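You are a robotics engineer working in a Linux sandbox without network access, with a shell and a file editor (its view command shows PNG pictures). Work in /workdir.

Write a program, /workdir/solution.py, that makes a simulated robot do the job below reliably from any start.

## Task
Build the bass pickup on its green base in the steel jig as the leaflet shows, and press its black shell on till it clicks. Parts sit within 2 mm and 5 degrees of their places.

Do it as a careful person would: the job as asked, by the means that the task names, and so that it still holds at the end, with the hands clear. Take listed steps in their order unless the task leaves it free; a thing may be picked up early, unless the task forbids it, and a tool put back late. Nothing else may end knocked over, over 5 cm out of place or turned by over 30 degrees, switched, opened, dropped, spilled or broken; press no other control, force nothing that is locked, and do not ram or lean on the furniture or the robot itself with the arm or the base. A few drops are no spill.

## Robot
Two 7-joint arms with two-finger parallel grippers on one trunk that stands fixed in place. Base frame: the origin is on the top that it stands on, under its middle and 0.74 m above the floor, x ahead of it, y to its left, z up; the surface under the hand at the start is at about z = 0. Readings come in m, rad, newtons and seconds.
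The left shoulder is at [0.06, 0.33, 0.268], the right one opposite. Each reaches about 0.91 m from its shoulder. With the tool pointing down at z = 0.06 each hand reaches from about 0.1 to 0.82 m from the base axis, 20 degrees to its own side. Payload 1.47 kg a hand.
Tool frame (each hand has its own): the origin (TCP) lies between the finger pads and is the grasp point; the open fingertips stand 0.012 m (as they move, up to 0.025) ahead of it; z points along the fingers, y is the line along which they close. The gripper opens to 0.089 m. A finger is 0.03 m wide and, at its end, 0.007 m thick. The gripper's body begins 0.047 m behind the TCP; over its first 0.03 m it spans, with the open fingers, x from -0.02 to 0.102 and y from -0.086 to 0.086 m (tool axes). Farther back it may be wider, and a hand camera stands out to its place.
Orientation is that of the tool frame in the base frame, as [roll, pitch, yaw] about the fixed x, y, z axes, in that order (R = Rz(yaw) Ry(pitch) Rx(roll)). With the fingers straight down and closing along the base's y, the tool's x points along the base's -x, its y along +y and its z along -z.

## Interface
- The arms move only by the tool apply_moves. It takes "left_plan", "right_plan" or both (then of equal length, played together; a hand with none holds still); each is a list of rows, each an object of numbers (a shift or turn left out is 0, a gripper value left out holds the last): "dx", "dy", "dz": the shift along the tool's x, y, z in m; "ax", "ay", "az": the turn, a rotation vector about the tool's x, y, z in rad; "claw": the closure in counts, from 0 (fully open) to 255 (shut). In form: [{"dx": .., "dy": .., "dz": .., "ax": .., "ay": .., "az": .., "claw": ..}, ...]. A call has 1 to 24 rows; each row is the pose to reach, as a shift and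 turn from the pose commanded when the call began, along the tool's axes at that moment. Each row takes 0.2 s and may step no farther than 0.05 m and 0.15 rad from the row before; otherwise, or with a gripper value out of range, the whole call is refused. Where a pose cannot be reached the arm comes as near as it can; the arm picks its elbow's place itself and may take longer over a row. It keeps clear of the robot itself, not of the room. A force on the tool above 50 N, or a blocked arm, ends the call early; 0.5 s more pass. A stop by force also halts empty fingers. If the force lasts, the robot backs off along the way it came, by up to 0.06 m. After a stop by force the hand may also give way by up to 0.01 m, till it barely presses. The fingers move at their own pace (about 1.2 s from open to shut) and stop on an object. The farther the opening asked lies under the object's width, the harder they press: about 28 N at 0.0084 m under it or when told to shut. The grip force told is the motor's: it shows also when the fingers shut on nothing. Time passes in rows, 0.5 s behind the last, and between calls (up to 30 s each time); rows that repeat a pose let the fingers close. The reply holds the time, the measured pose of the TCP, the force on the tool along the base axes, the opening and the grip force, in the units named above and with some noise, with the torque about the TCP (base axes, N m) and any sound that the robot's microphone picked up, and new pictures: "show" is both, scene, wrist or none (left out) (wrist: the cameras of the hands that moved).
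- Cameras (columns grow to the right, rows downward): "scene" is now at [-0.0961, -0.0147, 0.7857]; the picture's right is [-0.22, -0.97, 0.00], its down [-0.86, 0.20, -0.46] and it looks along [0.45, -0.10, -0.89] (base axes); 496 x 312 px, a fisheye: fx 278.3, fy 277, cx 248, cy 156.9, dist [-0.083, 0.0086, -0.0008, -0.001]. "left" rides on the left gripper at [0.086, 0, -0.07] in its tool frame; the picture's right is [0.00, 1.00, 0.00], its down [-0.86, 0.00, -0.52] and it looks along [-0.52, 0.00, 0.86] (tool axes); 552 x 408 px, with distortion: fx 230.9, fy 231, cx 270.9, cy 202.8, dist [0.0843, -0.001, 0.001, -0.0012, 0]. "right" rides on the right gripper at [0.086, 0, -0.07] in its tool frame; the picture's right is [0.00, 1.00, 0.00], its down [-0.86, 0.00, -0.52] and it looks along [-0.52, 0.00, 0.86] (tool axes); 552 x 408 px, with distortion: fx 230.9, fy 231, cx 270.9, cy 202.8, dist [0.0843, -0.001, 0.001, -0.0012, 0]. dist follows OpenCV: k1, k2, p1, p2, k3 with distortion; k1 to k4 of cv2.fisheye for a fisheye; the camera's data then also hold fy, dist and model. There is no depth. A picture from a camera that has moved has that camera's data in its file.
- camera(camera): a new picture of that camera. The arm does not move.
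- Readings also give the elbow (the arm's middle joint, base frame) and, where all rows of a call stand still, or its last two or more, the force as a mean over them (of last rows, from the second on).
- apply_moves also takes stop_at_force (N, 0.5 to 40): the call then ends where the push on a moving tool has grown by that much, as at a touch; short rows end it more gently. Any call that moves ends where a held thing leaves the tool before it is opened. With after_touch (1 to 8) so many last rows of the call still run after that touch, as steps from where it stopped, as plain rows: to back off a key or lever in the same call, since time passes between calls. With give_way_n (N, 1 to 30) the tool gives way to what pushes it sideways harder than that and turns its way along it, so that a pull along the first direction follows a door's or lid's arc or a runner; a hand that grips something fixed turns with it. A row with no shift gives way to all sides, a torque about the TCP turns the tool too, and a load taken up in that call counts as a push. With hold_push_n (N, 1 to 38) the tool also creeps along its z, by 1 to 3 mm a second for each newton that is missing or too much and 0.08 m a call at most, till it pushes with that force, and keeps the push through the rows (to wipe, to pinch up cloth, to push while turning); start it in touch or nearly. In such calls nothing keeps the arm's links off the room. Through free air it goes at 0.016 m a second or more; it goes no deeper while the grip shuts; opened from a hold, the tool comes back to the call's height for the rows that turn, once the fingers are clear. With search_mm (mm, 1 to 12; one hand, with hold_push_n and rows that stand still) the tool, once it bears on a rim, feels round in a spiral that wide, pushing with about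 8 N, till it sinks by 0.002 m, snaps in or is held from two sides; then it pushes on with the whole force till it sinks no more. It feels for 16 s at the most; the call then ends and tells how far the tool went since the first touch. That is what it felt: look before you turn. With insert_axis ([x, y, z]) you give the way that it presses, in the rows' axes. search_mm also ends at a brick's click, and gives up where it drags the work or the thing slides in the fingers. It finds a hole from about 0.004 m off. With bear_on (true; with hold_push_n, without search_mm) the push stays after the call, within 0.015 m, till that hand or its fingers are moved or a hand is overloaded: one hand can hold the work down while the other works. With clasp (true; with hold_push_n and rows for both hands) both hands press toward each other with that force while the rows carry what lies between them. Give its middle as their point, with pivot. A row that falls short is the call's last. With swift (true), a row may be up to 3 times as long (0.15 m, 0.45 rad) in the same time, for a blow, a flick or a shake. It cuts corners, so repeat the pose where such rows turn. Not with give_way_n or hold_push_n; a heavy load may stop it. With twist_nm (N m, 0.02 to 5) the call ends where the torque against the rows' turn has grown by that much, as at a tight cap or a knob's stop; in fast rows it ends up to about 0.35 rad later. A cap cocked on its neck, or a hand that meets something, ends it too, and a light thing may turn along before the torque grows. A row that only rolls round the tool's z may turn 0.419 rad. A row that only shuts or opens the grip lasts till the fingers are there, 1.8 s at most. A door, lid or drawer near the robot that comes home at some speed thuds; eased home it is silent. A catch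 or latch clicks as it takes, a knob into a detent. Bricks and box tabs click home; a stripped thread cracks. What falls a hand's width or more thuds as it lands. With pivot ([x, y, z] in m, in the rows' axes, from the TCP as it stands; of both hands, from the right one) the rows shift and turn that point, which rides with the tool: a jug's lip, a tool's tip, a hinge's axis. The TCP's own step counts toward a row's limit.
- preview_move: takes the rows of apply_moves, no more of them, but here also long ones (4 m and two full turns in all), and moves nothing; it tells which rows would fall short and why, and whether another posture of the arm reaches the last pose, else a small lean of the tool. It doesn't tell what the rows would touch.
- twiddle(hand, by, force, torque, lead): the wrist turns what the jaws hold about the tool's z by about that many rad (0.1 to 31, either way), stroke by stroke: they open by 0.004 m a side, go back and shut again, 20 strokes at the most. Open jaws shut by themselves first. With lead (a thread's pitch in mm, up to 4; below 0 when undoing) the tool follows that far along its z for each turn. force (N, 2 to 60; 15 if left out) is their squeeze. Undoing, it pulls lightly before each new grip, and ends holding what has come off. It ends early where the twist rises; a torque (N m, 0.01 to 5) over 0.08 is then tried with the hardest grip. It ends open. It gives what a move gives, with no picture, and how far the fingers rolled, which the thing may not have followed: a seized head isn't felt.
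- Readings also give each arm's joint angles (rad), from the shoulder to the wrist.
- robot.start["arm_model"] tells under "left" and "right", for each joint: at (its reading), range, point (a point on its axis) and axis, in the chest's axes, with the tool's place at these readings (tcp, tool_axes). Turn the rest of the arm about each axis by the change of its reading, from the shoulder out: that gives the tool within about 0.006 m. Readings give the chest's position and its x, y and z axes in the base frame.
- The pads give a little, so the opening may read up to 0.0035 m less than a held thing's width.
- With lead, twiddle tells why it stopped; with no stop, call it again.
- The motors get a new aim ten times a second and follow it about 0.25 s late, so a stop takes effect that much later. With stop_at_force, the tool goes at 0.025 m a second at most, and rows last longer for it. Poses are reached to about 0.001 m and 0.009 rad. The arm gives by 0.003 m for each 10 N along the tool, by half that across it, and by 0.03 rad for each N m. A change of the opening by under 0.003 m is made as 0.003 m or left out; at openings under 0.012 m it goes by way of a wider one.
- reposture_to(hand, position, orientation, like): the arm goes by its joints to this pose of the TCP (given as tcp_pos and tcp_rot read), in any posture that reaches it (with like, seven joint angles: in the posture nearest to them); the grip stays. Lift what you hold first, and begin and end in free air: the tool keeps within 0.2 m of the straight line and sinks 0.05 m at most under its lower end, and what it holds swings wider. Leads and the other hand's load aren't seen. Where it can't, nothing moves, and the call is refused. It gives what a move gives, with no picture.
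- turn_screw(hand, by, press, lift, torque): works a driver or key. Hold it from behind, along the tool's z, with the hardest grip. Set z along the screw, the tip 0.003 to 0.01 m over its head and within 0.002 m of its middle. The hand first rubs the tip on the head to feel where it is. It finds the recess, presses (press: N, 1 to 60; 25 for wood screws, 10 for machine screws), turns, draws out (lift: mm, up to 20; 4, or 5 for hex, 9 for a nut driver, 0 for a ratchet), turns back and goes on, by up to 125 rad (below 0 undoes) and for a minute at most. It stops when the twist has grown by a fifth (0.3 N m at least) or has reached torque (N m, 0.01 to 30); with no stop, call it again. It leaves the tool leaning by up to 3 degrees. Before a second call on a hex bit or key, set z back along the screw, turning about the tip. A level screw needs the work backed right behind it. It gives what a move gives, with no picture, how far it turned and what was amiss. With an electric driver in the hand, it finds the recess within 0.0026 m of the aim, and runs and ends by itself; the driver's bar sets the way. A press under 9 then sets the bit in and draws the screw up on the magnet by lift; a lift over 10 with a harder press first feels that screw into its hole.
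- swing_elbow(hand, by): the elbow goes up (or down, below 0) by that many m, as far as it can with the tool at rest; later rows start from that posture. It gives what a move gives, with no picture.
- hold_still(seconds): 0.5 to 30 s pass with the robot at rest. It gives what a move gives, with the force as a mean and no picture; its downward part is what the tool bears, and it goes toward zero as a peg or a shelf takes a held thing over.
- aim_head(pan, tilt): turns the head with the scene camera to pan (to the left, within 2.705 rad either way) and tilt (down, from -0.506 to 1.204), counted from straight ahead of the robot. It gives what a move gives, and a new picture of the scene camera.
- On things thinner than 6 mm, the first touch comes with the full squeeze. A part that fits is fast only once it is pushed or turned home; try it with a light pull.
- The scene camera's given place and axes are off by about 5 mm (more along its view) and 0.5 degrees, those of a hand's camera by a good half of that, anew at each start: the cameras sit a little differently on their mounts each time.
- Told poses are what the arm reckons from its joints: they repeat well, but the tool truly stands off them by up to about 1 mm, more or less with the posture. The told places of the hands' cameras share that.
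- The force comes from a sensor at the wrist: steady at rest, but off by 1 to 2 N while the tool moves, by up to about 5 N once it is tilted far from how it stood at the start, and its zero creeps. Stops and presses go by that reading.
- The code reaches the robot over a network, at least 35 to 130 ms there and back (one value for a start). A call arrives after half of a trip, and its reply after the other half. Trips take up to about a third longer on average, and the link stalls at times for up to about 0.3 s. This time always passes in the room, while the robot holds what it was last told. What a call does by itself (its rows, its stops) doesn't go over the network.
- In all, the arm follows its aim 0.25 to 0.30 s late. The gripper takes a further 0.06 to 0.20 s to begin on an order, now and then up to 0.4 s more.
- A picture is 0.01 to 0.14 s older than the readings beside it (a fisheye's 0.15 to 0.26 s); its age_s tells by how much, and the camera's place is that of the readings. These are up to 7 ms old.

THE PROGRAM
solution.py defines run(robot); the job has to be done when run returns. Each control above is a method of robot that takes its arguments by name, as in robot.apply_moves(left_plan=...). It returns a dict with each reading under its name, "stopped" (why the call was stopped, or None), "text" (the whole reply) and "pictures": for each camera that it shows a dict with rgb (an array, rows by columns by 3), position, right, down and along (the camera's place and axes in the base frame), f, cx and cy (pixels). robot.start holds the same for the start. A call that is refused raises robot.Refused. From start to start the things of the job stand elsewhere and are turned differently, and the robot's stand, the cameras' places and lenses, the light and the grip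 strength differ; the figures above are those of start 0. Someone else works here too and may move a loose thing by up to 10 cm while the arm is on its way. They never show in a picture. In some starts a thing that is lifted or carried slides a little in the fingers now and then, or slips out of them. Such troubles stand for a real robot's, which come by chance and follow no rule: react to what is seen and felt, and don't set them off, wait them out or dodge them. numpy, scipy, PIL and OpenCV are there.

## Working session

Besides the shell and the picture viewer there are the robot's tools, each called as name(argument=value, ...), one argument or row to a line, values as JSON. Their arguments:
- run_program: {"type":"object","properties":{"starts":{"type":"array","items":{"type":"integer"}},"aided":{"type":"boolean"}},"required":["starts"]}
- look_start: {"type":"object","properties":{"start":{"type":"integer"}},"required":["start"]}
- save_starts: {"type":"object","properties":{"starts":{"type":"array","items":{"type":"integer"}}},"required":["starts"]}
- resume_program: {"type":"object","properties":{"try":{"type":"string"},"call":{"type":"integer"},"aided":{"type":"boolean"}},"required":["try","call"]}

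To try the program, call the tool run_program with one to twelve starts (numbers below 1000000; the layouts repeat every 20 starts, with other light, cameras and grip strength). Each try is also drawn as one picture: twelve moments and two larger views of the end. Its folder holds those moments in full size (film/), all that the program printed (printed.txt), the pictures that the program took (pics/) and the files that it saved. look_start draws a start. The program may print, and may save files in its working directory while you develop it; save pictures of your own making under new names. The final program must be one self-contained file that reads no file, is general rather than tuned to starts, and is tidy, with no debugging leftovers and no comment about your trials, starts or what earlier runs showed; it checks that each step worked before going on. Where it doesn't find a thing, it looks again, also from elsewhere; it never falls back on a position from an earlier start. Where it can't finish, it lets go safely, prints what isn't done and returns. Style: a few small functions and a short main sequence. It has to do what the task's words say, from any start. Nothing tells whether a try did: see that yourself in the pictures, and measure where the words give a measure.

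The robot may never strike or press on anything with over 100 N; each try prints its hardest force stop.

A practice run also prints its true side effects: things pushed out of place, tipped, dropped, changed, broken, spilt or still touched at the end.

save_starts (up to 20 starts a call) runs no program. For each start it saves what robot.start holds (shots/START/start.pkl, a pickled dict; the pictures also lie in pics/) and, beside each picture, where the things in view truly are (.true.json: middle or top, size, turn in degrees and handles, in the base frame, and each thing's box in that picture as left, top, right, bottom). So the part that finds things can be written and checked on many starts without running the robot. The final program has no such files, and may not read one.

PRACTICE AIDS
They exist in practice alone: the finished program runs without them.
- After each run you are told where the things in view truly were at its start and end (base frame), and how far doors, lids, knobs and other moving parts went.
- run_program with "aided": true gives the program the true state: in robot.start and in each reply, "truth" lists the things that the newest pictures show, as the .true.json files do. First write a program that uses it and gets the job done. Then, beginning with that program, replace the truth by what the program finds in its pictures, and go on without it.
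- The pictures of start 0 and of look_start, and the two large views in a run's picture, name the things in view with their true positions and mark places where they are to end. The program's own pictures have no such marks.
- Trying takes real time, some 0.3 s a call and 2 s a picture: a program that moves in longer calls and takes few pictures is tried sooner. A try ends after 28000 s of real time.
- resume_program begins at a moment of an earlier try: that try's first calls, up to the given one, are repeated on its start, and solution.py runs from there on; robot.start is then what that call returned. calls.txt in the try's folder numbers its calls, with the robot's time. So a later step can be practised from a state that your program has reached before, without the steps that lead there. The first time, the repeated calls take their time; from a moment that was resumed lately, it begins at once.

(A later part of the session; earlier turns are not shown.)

```bash
cd /workdir; cat src/30_view.py src/35_chart.py src/40_parts.py
```

```text
# ---------------------------------------------------------------- pictures

LIGHT, GREEN, WARM, GLOW = range(4)
FAINT = np.array([0.06, 0.025, 0.025, 0.035], np.float32)  # changes of these tones that barely make an edge
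PLAIN = np.array([0.08, 0.08, 0.045, 0.06])  # and those that make a plain one
CAMERA = frame([0.086, 0, -0.07], axes=turn([0, -0.5435, 0]) @ turn(np.pi / 2 * UP))


class View:
    """A picture and its camera; mount is the correction to the camera's told pose."""

    def __init__(self, picture, mount=np.zeros(6), opening=None):
        self.rgb, self.lens = picture["rgb"], picture
        self.told = frame(picture["position"], axes=np.transpose([picture[k] for k in ("right", "down", "along")]))
        self.camera = stepped(self.told, mount)
        red, green, blue = np.moveaxis(cv2.GaussianBlur(self.rgb.astype(np.float32), (0, 0), 0.7), -1, 0)
        total = red + green + blue + 30
        light, warm = np.log(total), 3 * (red - blue) / total
        self.tones = np.dstack([light, 3 * (2 * green - red - blue) / total, warm, warm + 0.2 * light])
        for side in () if opening is None else (-1, 1):
            corners = [[x, side * (opening / 2 + y), tip_reach(opening) - z] for y, z in FINGER for x in (-.015, .015)]
            self.hide(carry(self.told @ np.linalg.inv(CAMERA), corners))

    def hide(self, corners):
        """Leave out the part of the picture that a body with these corners covers."""
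        mask = np.zeros(self.rgb.shape[:2], np.uint8)
        cv2.fillConvexPoly(mask, cv2.convexHull(self.project(corners).round().astype(np.int32)), 1)
        self.tones[mask > 0] = np.nan

    def pixels(self, points):
        """Where points, given in the camera's axes, fall in the picture; far outside if unseen."""
        x, y, z = np.moveaxis(points, -1, 0)
        k = self.lens["dist"]
        if self.lens["model"] == "fisheye":
            radius = np.hypot(x, y) + 1e-9
            angle = np.arctan2(radius, z)
            scale = angle * np.polyval([*k[3::-1], 1], angle ** 2) / radius
            u, v = x * scale, y * scale
        else:
            x, y = x / np.maximum(z, 1e-3), y / np.maximum(z, 1e-3)
            r2 = np.minimum(x * x + y * y, 4)
            scale = np.polyval([k[4], k[1], k[0], 1], r2)
            u = x * scale + 2 * k[2] * x * y + k[3] * (r2 + 2 * x * x)
            v = y * scale + 2 * k[3] * x * y + k[2] * (r2 + 2 * y * y)
        return np.stack([self.lens["f"] * u + self.lens["cx"], self.lens["fy"] * v + self.lens["cy"]], -1)

    def project(self, points):
        return self.pixels(carry(np.linalg.inv(self.camera), points))

    def sample(self, pixels):
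        """The tones at these pixels; not a number where the picture doesn't tell."""
        pixels = np.clip(np.nan_to_num(pixels, nan=-9), -9, 9999).astype(np.float32)
        return cv2.remap(self.tones, pixels[..., 0], pixels[..., 1], cv2.INTER_CUBIC, borderValue=[np.nan] * 4)

    def shows_steel(self, point):
        """Whether the picture is neither dark nor strongly coloured at this point."""
        light, green, warm, _ = self.sample(self.project([[point]]))[0, 0] - np.nanmedian(self.tones[::8, ::8], (0, 1))
        return light > -0.85 and abs(green) < 0.25 and warm < 0.1


class Outline:
    """Points on a thing's edges, given in mm. Across each edge, outward, a tone rises (sign 1) or
    falls (-1). An edge lies at one height where it is turned from the eye, at another where it faces it."""

    def __init__(self):
        self.rows = np.zeros((0, 13))

    def add(self, points, along, across, heights, tone, sign, radius=0):
        columns = [(points, 2), (heights, 2), (radius, 1), (along, 3), (across, 3), (tone, 1), (sign, 1)]
        rows = np.hstack([np.broadcast_to(value, (len(points), width)) for value, width in columns])
        self.rows = np.r_[self.rows, rows * ([MM] * 5 + [1] * 8)]
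        return self

    def box(self, centre, half, *looks, sides=range(4), pitch=3):
        for side in sides:
            across, along = turn(side * np.pi / 2 * UP).T[:2]
            length = half[1 - side % 2] - 1.5
            spots = np.linspace(-length, length, int(2 * length / pitch) + 2)
            self.add(centre + across[:2] * half + np.outer(spots, along[:2]), along, across, *looks)
        return self

    def ring(self, centre, radius, *looks, count=24, arc=(0, 2 * np.pi)):
        angles = np.interp(np.arange(count) + 0.5, [0, count], arc)
        outward = np.c_[np.cos(angles), np.sin(angles), 0 * angles]
        return self.add(centre + radius * outward[:, :2], np.cross(UP, outward), outward, *looks)

    def rod(self, a, b, radius, tone, sign, count=8):
        spots = np.linspace(a, b, count)
        for side in (radius, -radius):
            self.add(spots[:, :2], unit(spots[1] - spots[0]), 0, spots[:, 2:], tone, sign, side)
        return self

    def join(self, other, place=(0, 0, 0)):
        self.rows = np.r_[self.rows, other.rows + np.r_[place, place[2], np.zeros(9)]]
        return self

    def seen_from(self, eye):
        """The edges' points, and the ways along and across them."""
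        radius, along, across = self.rows[:, 4:5], self.rows[:, 5:8], self.rows[:, 8:11]
        toward = eye - np.nan_to_num(self.rows[:, :3])
        facing = np.sum(toward * across, 1) > 0
        points = np.c_[self.rows[:, :2], np.where(facing, self.rows[:, 3], self.rows[:, 2])]
        side = unit(np.cross(along, toward))
        return points + radius * side, along, across + np.sign(radius) * side


def find_edges(view, outline, pose, reach):
    """For an outline at a pose in the camera's axes: its points, where their edges are seen within
    reach pixels, the picture's direction across each, and how far each can be trusted."""
    points, along, across = outline.seen_from(np.linalg.inv(pose)[:3, 3])
    at, ahead, beside = (view.pixels(carry(pose, points + 0.2 * MM * way)) for way in (0, along, across))
    normal = (ahead - at) @ [[0, 1], [-1, 0]]
    normal = unit(normal) * np.sign(np.sum(normal * (beside - at), 1, keepdims=True))
    offsets = np.arange(-reach - 1, reach + 1.01, 0.25)
    index, tone, sign = np.arange(len(at)), outline.rows[:, 11].astype(int), outline.rows[:, 12:]
    profile = view.sample(at[:, None] + offsets[:, None] * normal[:, None])[index, :, tone]
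    seen = ~np.isnan(profile).any(1)
    slope = (sign * (profile[:, 6:] - profile[:, :-6]))[seen]
    peak = 1 + np.argmax(slope[:, 1:-1] * np.exp(-0.5 * (offsets[4:-4] / reach) ** 2), 1)
    near = np.take_along_axis(slope, np.clip(peak[:, None] + np.arange(-3, 4), 0, slope.shape[1] - 1), 1)
    curve, tilt, strength = np.linalg.pinv(np.vander(np.arange(-3, 4) * 0.25, 3)) @ near.T
    nudge = -tilt / (2 * np.minimum(curve, -1e-9))
    edges = at[seen] + (offsets[peak + 3] + np.clip(nudge, -1, 1))[:, None] * normal[seen]
    return points[seen], edges, normal[seen], np.clip(strength / PLAIN[tone[seen]] - 0.3, 0, 1) * (np.abs(nudge) < 0.8)


def fit(outline, views, pose, spread, mount_spread=np.zeros(6), reaches=(5, 3, 2, 1.5)):
    """Move an outline from a pose, by about spread, till it lies on its edges in all views.
    Gives the new pose, the share of its edges met there, and the shift of the camera that helps."""
    spread, numbers = np.r_[spread, mount_spread], np.zeros(12)

    def poses(trial):
        step = trial * spread
        return [np.linalg.inv(stepped(view.camera, step[6:])) @ stepped(pose, step[:6]) for view in views]

    def misses(trial):
        return np.concatenate([np.sum((view.pixels(carry(at, points)) - edges) * normal, 1)
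                               for view, at, (points, edges, normal, _) in zip(views, poses(trial), found)])

    for reach in reaches:
        found = [find_edges(view, outline, at, reach) for view, at in zip(views, poses(numbers))]
        trust = np.concatenate([edges[3] for edges in found])
        miss, change = misses(numbers), np.zeros(12)
        rates = np.transpose([misses(numbers + 0.01 * way) - miss for way in np.eye(12)]) / 0.01
        for scale in reach * np.array([1, 0.6, 0.4, 0.3, 0.25]):
            weight = trust / (1 + ((miss + rates @ change) / scale) ** 2) ** 2
            change = -np.linalg.solve(rates.T * weight @ rates + np.eye(12), rates.T @ (weight * miss) + numbers)
        numbers = numbers + change
    met = trust @ (np.abs(miss + rates @ change) < 0.8) / max(len(trust), len(outline.rows) / 4)
    return stepped(pose, numbers[:6] * spread[:6]), met, numbers[6:] * spread[6:]


class Chart:
    """Several views laid over one grid on the table, to search it for outlines."""

    WAYS = 16

    def __init__(self, views, low, high, cell=1.5 * MM):
        self.views, self.low, self.cell = views, np.array(low), cell
        self.grid = np.stack(np.meshgrid(*(np.arange(a, b, cell) for a, b in zip(low, high)), indexing="ij"), -1)

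    def slopes(self, view, z, tone):
        """How a tone changes from cell to cell at height z, and how well the view shows each cell."""
        pixels = view.project(np.dstack([self.grid, np.full(self.grid.shape[:2], z)])).astype(np.float32)
        (ux, vx), (uy, vy) = (np.moveaxis(change, -1, 0) for change in np.gradient(pixels, axis=(0, 1)))
        slopes = np.array(np.gradient(cv2.GaussianBlur(view.sample(pixels)[..., tone], (3, 3), 0.6))) / FAINT[tone]
        strength = np.hypot(*slopes)
        weight = np.where(np.isnan(strength), 0, np.minimum(np.abs(ux * vy - uy * vx), 3) ** 2)
        return np.nan_to_num(slopes / np.sqrt(strength ** 2 + 1)), weight

    def edges(self, tone, far, near):
        """For each of the ways across the table: how clearly the views show the tone rising along it."""
        total, weights = np.zeros((2, self.WAYS, *self.grid.shape[:2]), np.float32)
        ways = turn(np.outer(np.arange(self.WAYS), 2 * np.pi / self.WAYS * UP))[:, :2, 0].astype(np.float32)
        for view, z in itertools.product(self.views, {far, near} - {None}):
            slopes, weight = self.slopes(view, z, tone)
            toward = (view.camera[:2, 3] - self.grid).astype(np.float32)
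            for way, across in enumerate(ways):
                share = weight if far == near else weight * ((toward @ across > 0) == (z == near))
                rise = across[0] * slopes[0] + across[1] * slopes[1]
                total[way] += rise * np.abs(rise) * share
                weights[way] += share
        return total / (weights + 0.1)

    def scores(self, outline, z, yaw, edges):
        """For each cell: how well the outline fits with its origin there."""
        rows, axes = outline.rows[outline.rows[:, 4] == 0], turn(yaw * UP)[:2, :2]
        shifts = np.round(rows[:, :2] @ axes.T / self.cell).astype(int)
        ways = np.round((np.arctan2(rows[:, 9], rows[:, 8]) + yaw) / (2 * np.pi) * self.WAYS).astype(int) % self.WAYS
        total = np.zeros(self.grid.shape[:2], np.float32)
        for row, shift, way in zip(rows, shifts, ways):
            far, near = (None if np.isnan(height) else round(z + height, 4) for height in row[2:4])
            to, of = (tuple(slice(max(0, s), max(0, n + min(0, s))) for s, n in zip(step, total.shape)) for step in (-shift, shift))
            (np.add if row[12] > 0 else np.subtract)(total[to], edges(int(row[11]), far, near)[way][of], out=total[to])
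        return total / len(rows)

    def search(self, outline, z, yaws):
        """The places where the outline fits better than nearby, the best first: score and pose."""
        best, turned = np.zeros((2, *self.grid.shape[:2]), np.float32)
        edges = functools.cache(self.edges)
        for yaw in yaws:
            scores = self.scores(outline, z, yaw, edges)
            turned[scores > best] = yaw
            best = np.maximum(best, scores)
        peaks = (best == cv2.dilate(best, np.ones((7, 7)))) & (best > 0.1)
        order = np.argsort(-best[peaks])[:40]
        return [(score, frame([*place, z], yaw)) for score, place, yaw in zip(best[peaks][order], self.grid[peaks][order], turned[peaks][order])]


# ---------------------------------------------------------------- the parts

NONE = np.nan


def base_outline(bare=True):
    base = Outline().box((0, 0), (46.7, 26.15), 14.1, GREEN, -1, pitch=2.5)
    if bare:
        for y, half in ((-12.05, (34.1, 5.4)), (0, (29.1, 6.3)), (12.05, (34.1, 5.4))):
            base.box((0, y), half, (16.9, NONE), LIGHT, 1, pitch=6)
    return base


def pins_outline(*sides):
    pins = Outline()
    for x, y in itertools.product((-38.5, 38.5), sides):
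        pins.rod((x, y, 21), (x, y, 29), 1.36, WARM, -1)
    return pins


def jig_outline(fine=True):
    jig = Outline().box((0, 0), (74.4, 44.3), (11.8, NONE), WARM, 1, pitch=5).join(base_outline(bare=fine))
    return jig.join(pins_outline(-12, 12)) if fine else jig


def leaflet_outline():
    """The leaning card's lower edge and the black drawings of its lower row, by side and height."""
    leaflet = Outline().box((1, 0), (1, 210), 2, WARM, 1, sides=[2], pitch=16)
    shell = np.array([(40, 62), (33, 83), (13, 92), (-48, 70), (-46, 57), (-24, 38)])
    for corners in (shell + (52, 2), shell - (50, 0), np.array([(-110, 37), (-110, 83), (-202, 83), (-202, 37)])):
        for a, b in zip(corners, np.roll(corners, -1, 0)):
            side, height = np.linspace(a, b, 3 + int(np.hypot(*(b - a)) / 8))[1:-1].T
            along = unit(np.array([1.4 * (b - a)[1], (b - a)[0], 0]))
            leaflet.add(np.c_[0.51 * height, side], along, np.cross(UP, along), height[:, None].round(-1), LIGHT, 1)
    return leaflet


def bar_outline(length, width, heights, tone):
    bar = Outline().box((0, 0), (length / 2, width / 2), heights, tone, 1, sides=[1, 3], pitch=2.5)
    return bar.box((0, 0), (length / 2, width / 2), heights, tone, 1, sides=[0, 2], pitch=0.6)


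def coil_outline():
    coil = Outline()
    for x in (-28.5, -9.5, 9.5, 28.5):
        coil.ring((x, 0), 4.86, 12, LIGHT, 1)
    for x in (-38.5, 38.5):
        coil.ring((x, 0), 1.67, 12, LIGHT, 1, count=10)
    return coil


def pole_outline():
    return Outline().ring((0, 0), 4.6, 16.5, WARM, 1)


def lying_pole_outline():
    """Only the strip along its top stands out, as its sides mirror the table."""
    pole = Outline().box((0, 0), (8.25, 3), 6.4, WARM, 1, sides=[1, 3], pitch=1.5)
    return pole.box((0, 0), (8.25, 3), 8.8, WARM, 1, sides=[0, 2], pitch=0.7)


def shell_outline():
    return Outline().box((0, 0), (46, 26), (22, 0), LIGHT, 1)


class Kind:
    """A sort of thing: its size and corner radius in mm, how it looks where it lies and how well that must fit,
    how deep the fingers take it, how it looks over the base, and what stands on it (middle and size of each box)."""

    def __init__(self, name, size, corner, outline=None, least=1, depth=0, over_base=None, raised=()):
        self.name, self.outline, self.least, self.over_base = name, outline, least, over_base or outline
        self.size, self.corner, self.depth = np.array(size) * MM, corner * MM, depth * MM
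        self.boxes = np.array([(0, 0, *size), *raised]) * MM
        self.small = max(size) < 20
        along = np.linspace(-.46, .46, 4 if self.small else 12)
        self.inside = np.array(list(itertools.product(along, (-.36, 0, .36), (-.36, .36)))) * self.size


JIG = Kind("jig", (149, 89, 12), 0, jig_outline(), 0.3,
           raised=[(0, 0, 101, 61, 14.5), (0, 0, 88, 44, 16.5), *((x, y, 6, 6, 34) for x in (-38.5, 38.5) for y in (-12, 12))])
BOARD = Kind("board", (90, 170, 6.5), 0, Outline().box((0, 0), (45, 85), (7, 0), WARM, -1, pitch=6), 0.6,
             raised=[(-18, 0, 10, 162, 14), (18, 0, 10, 162, 14)])
STAND = Kind("stand", (140, 72, 11), 0, Outline().box((0, 0), (70, 36), (11, 0), GREEN, 1, pitch=6), 0.6)
TRAY = Kind("tray", (220, 95, 28), 0, Outline().box((0, 0), (105, 42.5), (28, 0), GREEN, 1, pitch=6), 0.4)
OBSTACLE = Kind("obstacle", (30, 30, 15), 0)
KEEPER = Kind("keeper bar", (66, 9, 7), 0, bar_outline(66, 9, 7, WARM), 0.6, 4, bar_outline(66, 9, (7, 0), GREEN))
FERRITE = Kind("ferrite bar", (56, 11, 7), 0, bar_outline(56, 11, (7, 0), GLOW), 0.6, 3, bar_outline(56, 11, (7, 0), GREEN))
COIL = Kind("coil", (87, 23, 12), 11.5, coil_outline(), 0.55, 6)
POLE = Kind("pole piece", (9.5, 9.5, 16.5), 4.75, pole_outline(), 0.45, 7)
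LYING_POLE = Kind("lying pole piece", (16.5, 9.5, 9.5), 0, lying_pole_outline(), 0.45, 11)
SHELL = Kind("shell", (92, 52, 22), 0, shell_outline(), 0.6, 13)
FALLEN = {POLE: LYING_POLE,
          KEEPER: Kind("keeper bar on its edge", (66, 7, 9), 0, bar_outline(66, 7, 9, WARM), 0.5, 10),
          FERRITE: Kind("ferrite bar on its edge", (56, 7, 11), 0, bar_outline(56, 7, (11, 0), GLOW), 0.5, 12)}
UPRIGHT = {fallen: kind for kind, fallen in FALLEN.items()}


class Thing:
    """A thing in the room; its pose is that of the middle of its foot."""

    def __init__(self, kind, pose, score=1.0):
        self.kind, self.pose, self.score = kind, pose, score

    def distance(self, points, level=False):
        """How far points lie outside the thing, or with level, outside its footprint."""
        boxes, corner = self.kind.boxes[:1 if level else None], self.kind.corner
        middles = np.c_[boxes[:, :2], boxes[:, 4] / 2]
        beyond = np.abs(carry(np.linalg.inv(self.pose), points)[..., None, :] - middles) - boxes[:, 2:] / 2
        beside = box_gap(beyond[..., :2] + corner) - corner
        return (beside if level else np.maximum(beside, beyond[..., 2])).min(-1)

    def middle(self):
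        return carry(self.pose, UP * self.kind.size[2] / 2)

    def top(self):
        return carry(self.pose, UP * self.kind.size[2])

    def corners(self, margin=0.0):
        signs = np.array(list(itertools.product((-1, 1), repeat=3)))
        return carry(self.pose, signs * (self.kind.size / 2 + margin) + UP * self.kind.size[2] / 2)

    def balls(self):
        centres = np.array(list(itertools.product(np.linspace(-.4, .4, 5), (-.25, .25), [.5]))) * self.kind.size
        return np.c_[carry(self.pose, centres), np.full(10, np.linalg.norm(self.kind.size * [.1, .25, .5]))]

    def matches(self, other):
        return other.kind is self.kind and np.linalg.norm((other.pose - self.pose)[:2, 3]) < 0.012

    def overlaps(self, other):
        spine = np.outer(np.linspace(-1, 1, 9), [max(self.kind.size[0] - self.kind.size[1], 0) / 2, 0, 0])
        return other.distance(carry(self.pose, spine), level=True).min() < 4 * MM
```

```bash
cd /workdir; cat src/50_bench.py; cat dev/ed.py dev/sing.py dev/steep.py dev/sum.py dev/torture.py
```

```text
# ---------------------------------------------------------------- finding things

HALF_TURN = np.arange(60) * np.pi / 60
PLATE_TOP = 11.65 * MM
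USUAL_LEVELS = ((SHELL, 0), (COIL, 0), (KEEPER, 14 * MM), (FERRITE, 14 * MM), (POLE, 0), (LYING_POLE, 0))


def fit_jig(views, jig, mount, rough=False):
    """From a guess at the jig's pose and the camera's mount: how well the views can be met, and both as they are then."""
    stages = [(jig_outline(fine=False), (30, 20, 14, 9, 6)), (JIG.outline, (6, 4, 2, 1.5))] if rough else [(JIG.outline, (4, 2, 1.5, 1.5))]
    for outline, reaches in stages:
        corrected = [View(view.lens, mount, FULL_OPENING) for view in views]
        jig, met, change = fit(outline, corrected, jig, [.005, .005, .0001, .002, .002, .05], [.003] * 3 + [.006] * 3, reaches)
        mount = mount + change
    return met, jig, mount


class Bench:
    """Both hands, and what is known of the things on the table."""

    def __init__(self, robot):
        self.robot = robot
        self.hands = right, left = Hand(robot, "right"), Hand(robot, "left")
        right.other, left.other = left, right
        self.fixed, self.things, self.tries = [], [], []
        self.jig = self.low = self.high = self.last_loss = None
        self.room = right.room = left.room = Room()

    def find_jig_and_leaflet(self):
        """Look with the head's camera; if that fails, move the arms out of its way and look again."""
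        for pan, tilt in ((0, 1.1), (0, 1.1), (0.3, 1.0), (-0.3, 1.0), (0, 0.9), (0.6, 1.15), (-0.6, 1.15)):
            view = View(self.robot.aim_head(pan=pan, tilt=tilt)["pictures"]["scene"])
            chart = Chart([view], (0.05, -0.5), (0.75, 0.5), 3 * MM)
            jigs = chart.search(JIG.outline, 0, HALF_TURN - np.pi)
            leaflets = chart.search(leaflet_outline(), 0, np.radians(np.arange(-20, 21)))
            note("scene", [hits[0][0] for hits in (jigs, leaflets) if hits])
            if jigs and leaflets and jigs[0][0] > JIG.least and leaflets[0][0] > 0.42:
                return jigs[0][1], leaflets[0][1]
            for hand in self.hands:
                with contextlib.suppress(Trouble):
                    hand.rise(0.28)
                    self.park(hand)
        raise DeadEnd("the jig and its leaflet were not found")

    def get_bearings(self):
        jig, leaflet = self.find_jig_and_leaflet()
        self.lay_out(jig, leaflet)
        views = self.calibrate(self.hands[0])
        self.lay_out(self.hands[0].jig, shifted(leaflet, (self.hands[0].jig - jig)[:3, 3] * [1, 1, 0]))
        views += self.sweep(self.hands[0]) + self.calibrate(self.hands[1]) + self.sweep(self.hands[1])
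        self.things = self.census(Chart(views, self.low, self.high))
        note("stock", [(t.kind.name[:4], t.pose, t.score) for t in self.things])

    def lay_out(self, jig, leaflet):
        x, y = jig[:2, 3]
        self.jig, self.last_loss, self.fixed = jig, jig[:3, 3], [Thing(JIG, jig)]
        self.room.corner, self.room.leaflets = (x + 0.42, y - 0.57), [leaflet, frame([x + 0.18, y + 0.58, 0])]
        self.low, self.high = np.array([-0.07, y - 0.52]), np.array([x + 0.4, y + 0.5])

    def park(self, hand):
        spot = downward([0.42, -0.36, 0.36], 1.2) if hand.side == "right" else downward([0.2, 0.6, 0.3], -0.5)
        if np.linalg.norm((hand.pose - spot)[:3, 3]) > 0.01:
            hand.travel(spot)

    def overlook(self, hand, turned=0.0, back=0.0):
        """A picture of the jig from close above."""
        yaw = heading(self.jig) + (hand.sense + 1) * np.pi / 2 + turned
        hand.travel(downward(carry(frame(self.jig[:3, 3], yaw), [-back, 0, 0.08]), yaw))
        hand.grip(FULL_OPENING)
        return hand.look()

    def circle(self, hand, turned):
        """Pictures of the jig from three sides."""
        views = []
        for quarters, back in ((2, 0.04), (1, 0.01), (0, 0.04), (0, 0)):
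            with contextlib.suppress(Trouble):
                views.append(self.overlook(hand, turned - hand.sense * quarters * np.pi / 2, back))
        return views

    def calibrate(self, hand):
        """Learn from all round the jig where it stands for this hand and how the camera sits."""
        self.park(hand.other)
        for turned in (0, 0.3, -0.3):
            views = self.circle(hand, turned)
            chart = Chart(views, self.jig[:2, 3] - 0.12, self.jig[:2, 3] + 0.12)
            guesses = chart.search(JIG.outline, 0, heading(self.jig) + np.radians([-3, 0, 3]))[:4]
            fits = [fit_jig(views, guess, np.zeros(6), rough=True) for _, guess in guesses]
            met, jig, mount = max(fits, key=lambda result: result[0], default=(0, None, None))
            if met > 0.42:
                height = hand.touch(carry(jig, [-0.061 * hand.sense, 0, PLATE_TOP]), heading(jig) + np.pi / 2)
                note("  plate", height * 1000, hand.force)
                hand.rise()
                _, hand.jig, hand.mount = fit_jig(views, shifted(jig, height * (abs(height) < 2 * MM) * UP), mount)
                note("jig", hand.side, len(views), hand.jig, _, hand.mount * 1000)
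                return [View(view.lens, hand.mount, FULL_OPENING) for view in views]
        raise DeadEnd(f"the {hand.side} hand's camera did not find the jig")

    def sweep(self, hand):
        """Pictures of this hand's side of the table."""
        x, y = self.jig[:2, 3]
        spots = [(0.16, 0.1), (0.18, 0.29), (x + 0.16, 0.29), (x + 0.15, 0.08)]
        return [view for along, out in spots for view in hand.peer((along, y - hand.sense * out), 0.22, lean=0.35)]

    def census(self, chart, levels=()):
        """The loose things on a chart, at their usual levels and at these; a board, stand or tray is kept as fixed."""
        for kind in (BOARD, STAND, TRAY):
            for score, pose in chart.search(kind.outline, 0, HALF_TURN)[:1]:
                if score > kind.least + 0.15 * any(thing.kind is kind for thing in self.fixed):
                    self.fixed = [thing for thing in self.fixed if thing.kind is not kind] + [Thing(kind, pose, score)]
        hits = [Thing(kind, pose, score) for kind, z in dict.fromkeys([*USUAL_LEVELS, *levels])
                for score, pose in chart.search(kind.outline, z, [0] if kind is POLE else HALF_TURN) if score > kind.least]
        found = []
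        for thing in sorted(filter(self.may_lie, hits), key=lambda hit: (hit.kind.small, -self.merit(hit))):
            if not any(map(thing.overlaps, found)):
                if not thing.kind.small or any(view.shows_steel(thing.top()) for view in chart.views):
                    found.append(thing)
        return found

    def merit(self, thing):
        """Of several things seen in one place, the one with the most merit is believed."""
        known = not thing.kind.small and any(map(thing.matches, self.things))
        return thing.score + 0.1 * known - 0.1 * (thing.kind is POLE) - 0.3 * min(self.strain_of(thing), 0.6)

    def may_lie(self, thing):
        """Whether a loose part may have its foot there: on the table, the board or the stand."""
        spot = thing.pose[:3, 3]
        under = [other for other in self.fixed if other.distance(spot, level=True) < MM]
        levels = [height for other in under for height in other.kind.boxes[:, 4]] or [0]
        known = any(other.kind is BOARD for other in self.fixed)
        return (self.on_table(spot) and all(other.kind not in (JIG, TRAY) for other in under)
                and (np.abs(spot[2] - np.array(levels)).min() < 7.5 * MM or not known))

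    def on_table(self, spot):
        feet = [np.linalg.norm((spot - hand.chain.shoulder)[:2]) for hand in self.hands]
        return self.room.distance(spot) > 0.005 and min(feet) > 0.08 and spot[1] < self.jig[1, 3] + 0.44

    def revise(self, views, spot, radius, levels):
        """Put what the views show round a spot in place of what was thought to lie there."""
        found = self.census(Chart(views, spot[:2] - radius - 0.05, spot[:2] + radius + 0.05), levels)
        found = [new for new in found if np.linalg.norm((new.pose[:3, 3] - spot)[:2]) < radius
                 and not (new.kind.small and any(new.overlaps(old) for old in self.things if not old.kind.small))]
        self.things = found + [old for old in self.things if not any(new.overlaps(old) for new in found)]
        return found

    def look_round(self, hand, spot, kinds):
        """Look for things round a spot, and for those of these kinds wherever they may have fallen.
        A keeper bar on its edge passes for one that lies flat."""
        hand.rise()
        levels = [(kind, z) for kind in kinds for z in (0, 7 * MM) if kind is not FALLEN[KEEPER]]
        found = self.revise(hand.peer(spot, 0.2, lean=0.35), spot, 0.14, levels)
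        note("round", [(t.kind.name[:4], t.pose, t.score) for t in found])

    def tour(self, kinds):
        """Look all over the table, from the last loss outward, and then again from other places."""
        for shift in (0, 0.085):
            x, y = np.meshgrid(*(np.arange(low + 0.06 + shift, high, 0.17) for low, high in zip(self.low, self.high)))
            spots = filter(self.on_table, np.c_[x.ravel(), y.ravel(), 0 * x.ravel()])
            for spot in sorted(spots, key=lambda spot: np.linalg.norm(spot - self.last_loss)):
                hand = self.hands[int(spot[1] > 0)]
                self.park(hand.other)
                yield self.look_round(hand, spot, kinds)

    def candidates(self, kinds):
        """Things of these kinds, the plainest first and each twice at most; when none is left, more are sought."""
        offered = []
        for _ in itertools.chain([None], self.tour(kinds)):
            while things := [thing for thing in self.things if thing.kind in kinds and sum(map(thing.matches, offered)) < 2]:
                offered.append(max(things, key=lambda thing: thing.score - 0.2 * len(self.tried_on(thing))))
                yield offered[-1]

    def tried_on(self, thing):
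        """The hands and grips that have been tried on a thing where it lies now."""
        return [(hand, grip) for other, hand, grip in self.tries if thing.matches(other)]

    def others(self, thing):
        return [other for other in self.fixed + self.things if other is not thing]

    def forget(self, thing):
        self.things = [other for other in self.things if other is not thing]

    def strain(self, kind, middles, axes):
        """For each of these places of a part: how far it is from resting on the table and the fixed things, from 0 up."""
        points = kind.inside @ axes.mT + middles[:, None]
        solids = [thing for thing in self.fixed if thing.distance(middles, level=True).min() < 0.05]
        gaps = np.min([thing.distance(points) for thing in solids] + [points[..., 2]], 0)
        afloat = gaps.reshape(len(middles), 2, -1).min(2).max(1) - 0.14 * kind.size[2] - MM
        return 1.5 * np.clip(-gaps / (2 * MM), 0, 1).mean(1) + 40 * np.maximum(afloat, 0)

    def strain_of(self, thing):
        return self.strain(thing.kind, thing.middle()[None], thing.pose[None, :3, :3])[0]

    def free_spots(self, near):
        """Spots on the table with room round them, the near ones first."""
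        x, y = np.meshgrid(np.arange(0.16, 0.5, 0.025), self.jig[1, 3] + np.arange(-0.35, 0.3, 0.025))
        spots = np.c_[x.ravel(), y.ravel(), 0 * x.ravel()]
        gaps = [thing.distance(spots, level=True) for thing in self.fixed + self.things]
        gaps += [np.linalg.norm((spots - hand.chain.shoulder)[:, :2], axis=1) - 0.14 for hand in self.hands]
        room = np.minimum(np.min(gaps + [self.room.distance(spots) - 0.04], 0), 0.09)
        return spots[np.argsort(0.1 * np.linalg.norm(spots - near, axis=1) - room)]


import glob
def sub(a,b):
    fs=[f for f in sorted(glob.glob('/workdir/src/*.py')) if a in open(f).read()]
    assert len(fs)==1 and open(fs[0]).read().count(a)==1,(fs,a)
    s=open(fs[0]).read(); open(fs[0],'w').write(s.replace(a,b))
def between(a,z,b):
    """replace from a up to (not including) z"""
    fs=[f for f in sorted(glob.glob('/workdir/src/*.py')) if a in open(f).read()]
    assert len(fs)==1 and open(fs[0]).read().count(a)==1,(fs,a)
    s=open(fs[0]).read(); i=s.index(a); j=s.index(z,i+1) if z else len(s); open(fs[0],'w').write(s[:i]+b+s[j:])
from fake import *
def sigma(ch,q):
    links=ch.links(q); tool=links[:,7]@ch.tool
    axes=np.einsum("njab,jb->nja",links[:,:7,:3,:3],ch.axes); points=np.einsum("njab,jb->nja",links[:,:7,:3,:3],ch.points)+links[:,:7,:3,3]
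    rates=np.concatenate([np.cross(axes,tool[:,None,:3,3]-points),axes*0.3],2)
    return np.linalg.svd(rates,compute_uv=False)[:,-1]
if __name__=='__main__':
    robot,bench,work=state(3,sorted(glob.glob('/workdir/runs/032_start43/state_*'))[0]); R,L=bench.hands
    print(R.chain.limits.T); print(sigma(R.chain,np.array([[2.618,-0.129,-1.529,2.768,0.96,0.141,-1.457]])))
    for h in (R,L):
      for x,y in ((.191,-.01),(.241,-.01),(.291,.04),(.291,-.06)):
        for lean in (0,.25,-.25):
            pose=downward([x,y,.045],np.pi/2*h.sense,lean); q,c,g=h.options(shifted(pose,.04*UP),.05,pose); low=h.chain.solve(q,pose,8)[0]; s=sigma(h.chain,low)
            print(h.side[0],x,y,lean,low[0].round(2),'sig %.3f cost %.1f | best sig %.3f cost %.1f'%(s[0],c[0],s.max(),c[s.argmax()]),low[s.argmax()].round(1))
from fake import *
from sing import sigma
import time
robot,bench,work=state(7,sorted(glob.glob('/workdir/runs/032_start27/state_*'),key=lambda f:int(f.split('_')[-1][:-4]))[12]); R,L=bench.hands
for h,x,y,yaw in ((R,160,-83,3),(R,161,90,321),(R,161,141,9),(R,161,141,189),(L,160,141,3),(L,160,-107,3),(L,161,-8,51),(L,160,15,51),(L,186,-10,321),(R,312,-336,141)):
    t=Thing(LYING_POLE,frame([x*MM,y*MM,0],np.radians(yaw))); g=Grip(0,0,STEEP,0); pose=g.pose(t); bench.park(h.other); bench.park(h); h.peer(t.pose[:3,3],0.15); h.grip(.02)
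    q,c,gap=h.options(shifted(pose,CLEAR*UP),.021,pose); t0=time.time(); w=next(h.ways(shifted(pose,CLEAR*UP),pose),None)
    print(h.side,x,y,yaw,len(q),q[:1].round(2),c[:1],gap[:1],sigma(h.chain,q[:1]),None if w is None else len(w),round(time.time()-t0,1))
import sys,glob,re
# compact digest of runs
for d in sorted(glob.glob('/workdir/runs/%s*'%sys.argv[1]),key=lambda d:int(d.split('start')[-1])):
    try: L=open(d+'/log.txt').read().split('\n')
    except OSError: print(d,'no log'); continue
    out=[]; step=None; ev=[]
    for l in L:
        w=l.split()
        if len(w)<2: continue
        k=w[1]
        if k=='STEP': step=w[2]; out.append('\n' if step in('5',) else '|'); out.append(step+':')
        elif k=='touch': out.append('t%.1f%s'%(float(w[2]),'*' if w[-1]=='True' else ''))
        elif k=='shows': out.append('v%.1f'%float(w[3]))
        elif k=='press': out.append('p%.1f%s'%(float(w[2]),'*' if w[3]=='True' else ''))
        elif k=='search': out.append('S%.1f'%float(w[2]))
        elif k=='in' and float(w[2])-float(w[3])>1.5: out.append('in+%.1f'%(float(w[2])-float(w[3])))
        elif k=='placed': out.append('m'+l.split('> ')[1].split()[0][1:])
        elif k=='load' and float(l.split('> ')[1].split()[0])<0.4: out.append('LOAD'+l.split('> ')[1].split()[0])
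        elif k=='stray' and float(l.split('> ')[1].split()[0])>0.1 or k in('!!','opening','put','DROP','STOP','REFUSED') and 'on purpose' not in l or k=='HEARD' and 'snap' not in l: ev.append('   [%s] %s'%(step,l[:int(sys.argv[2]) if len(sys.argv)>2 else 200]))
    print(d.split('/')[-1],' '.join(out).replace(': ',':').replace('\n ','\n   ')); 
    if ev: print('\n'.join(ev[:int(sys.argv[3]) if len(sys.argv)>3 else 14]))
_insert = insert
RNG = np.random.default_rng(int(__import__("time").time() * 1000) % 100000)
DROPS = collections.Counter()
CHANCE = {"keeper bar": .6, "ferrite bar": .7, "coil": .6, "pole piece": 0.4, "shell": 1}
def insert(hand, work, step):
    DROPS[step] += 1
    if DROPS[step] == 1 and RNG.random() < CHANCE[step.kind.name]:
        where = RNG.choice(["lift", "way", "near", "over", "low"], p=[.15, .25, .2, .25, .15])
        pose = shifted(work.seated(hand, step).pose @ np.linalg.inv(hand.load.pose), (CLEAR - step.place[2]) * UP)
        way = (hand.pose - pose)[:3, 3]
        if where in ("way", "near"):
            s = RNG.random() if where == "way" else min(1, RNG.uniform(0.005, .06) / np.linalg.norm(way))
            pose = frame(pose[:3, 3] + s * way, axes=turn(s * wrapped(heading(hand.pose) - heading(pose)) * UP) @ pose[:3, :3])
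        if where != "lift": hand.travel(pose)
        if where == "low": hand.move(shifted(pose, (step.rim + .004 - CLEAR) * RNG.uniform(.4, 1) * UP))
        note("DROP", where, np.linalg.inv(hand.jig) @ hand.pose @ hand.load.pose)
        hand.load = None
        hand.grip(hand.opening + 0.008)
        raise Slip("dropped on purpose")
    _insert(hand, work, step)
```

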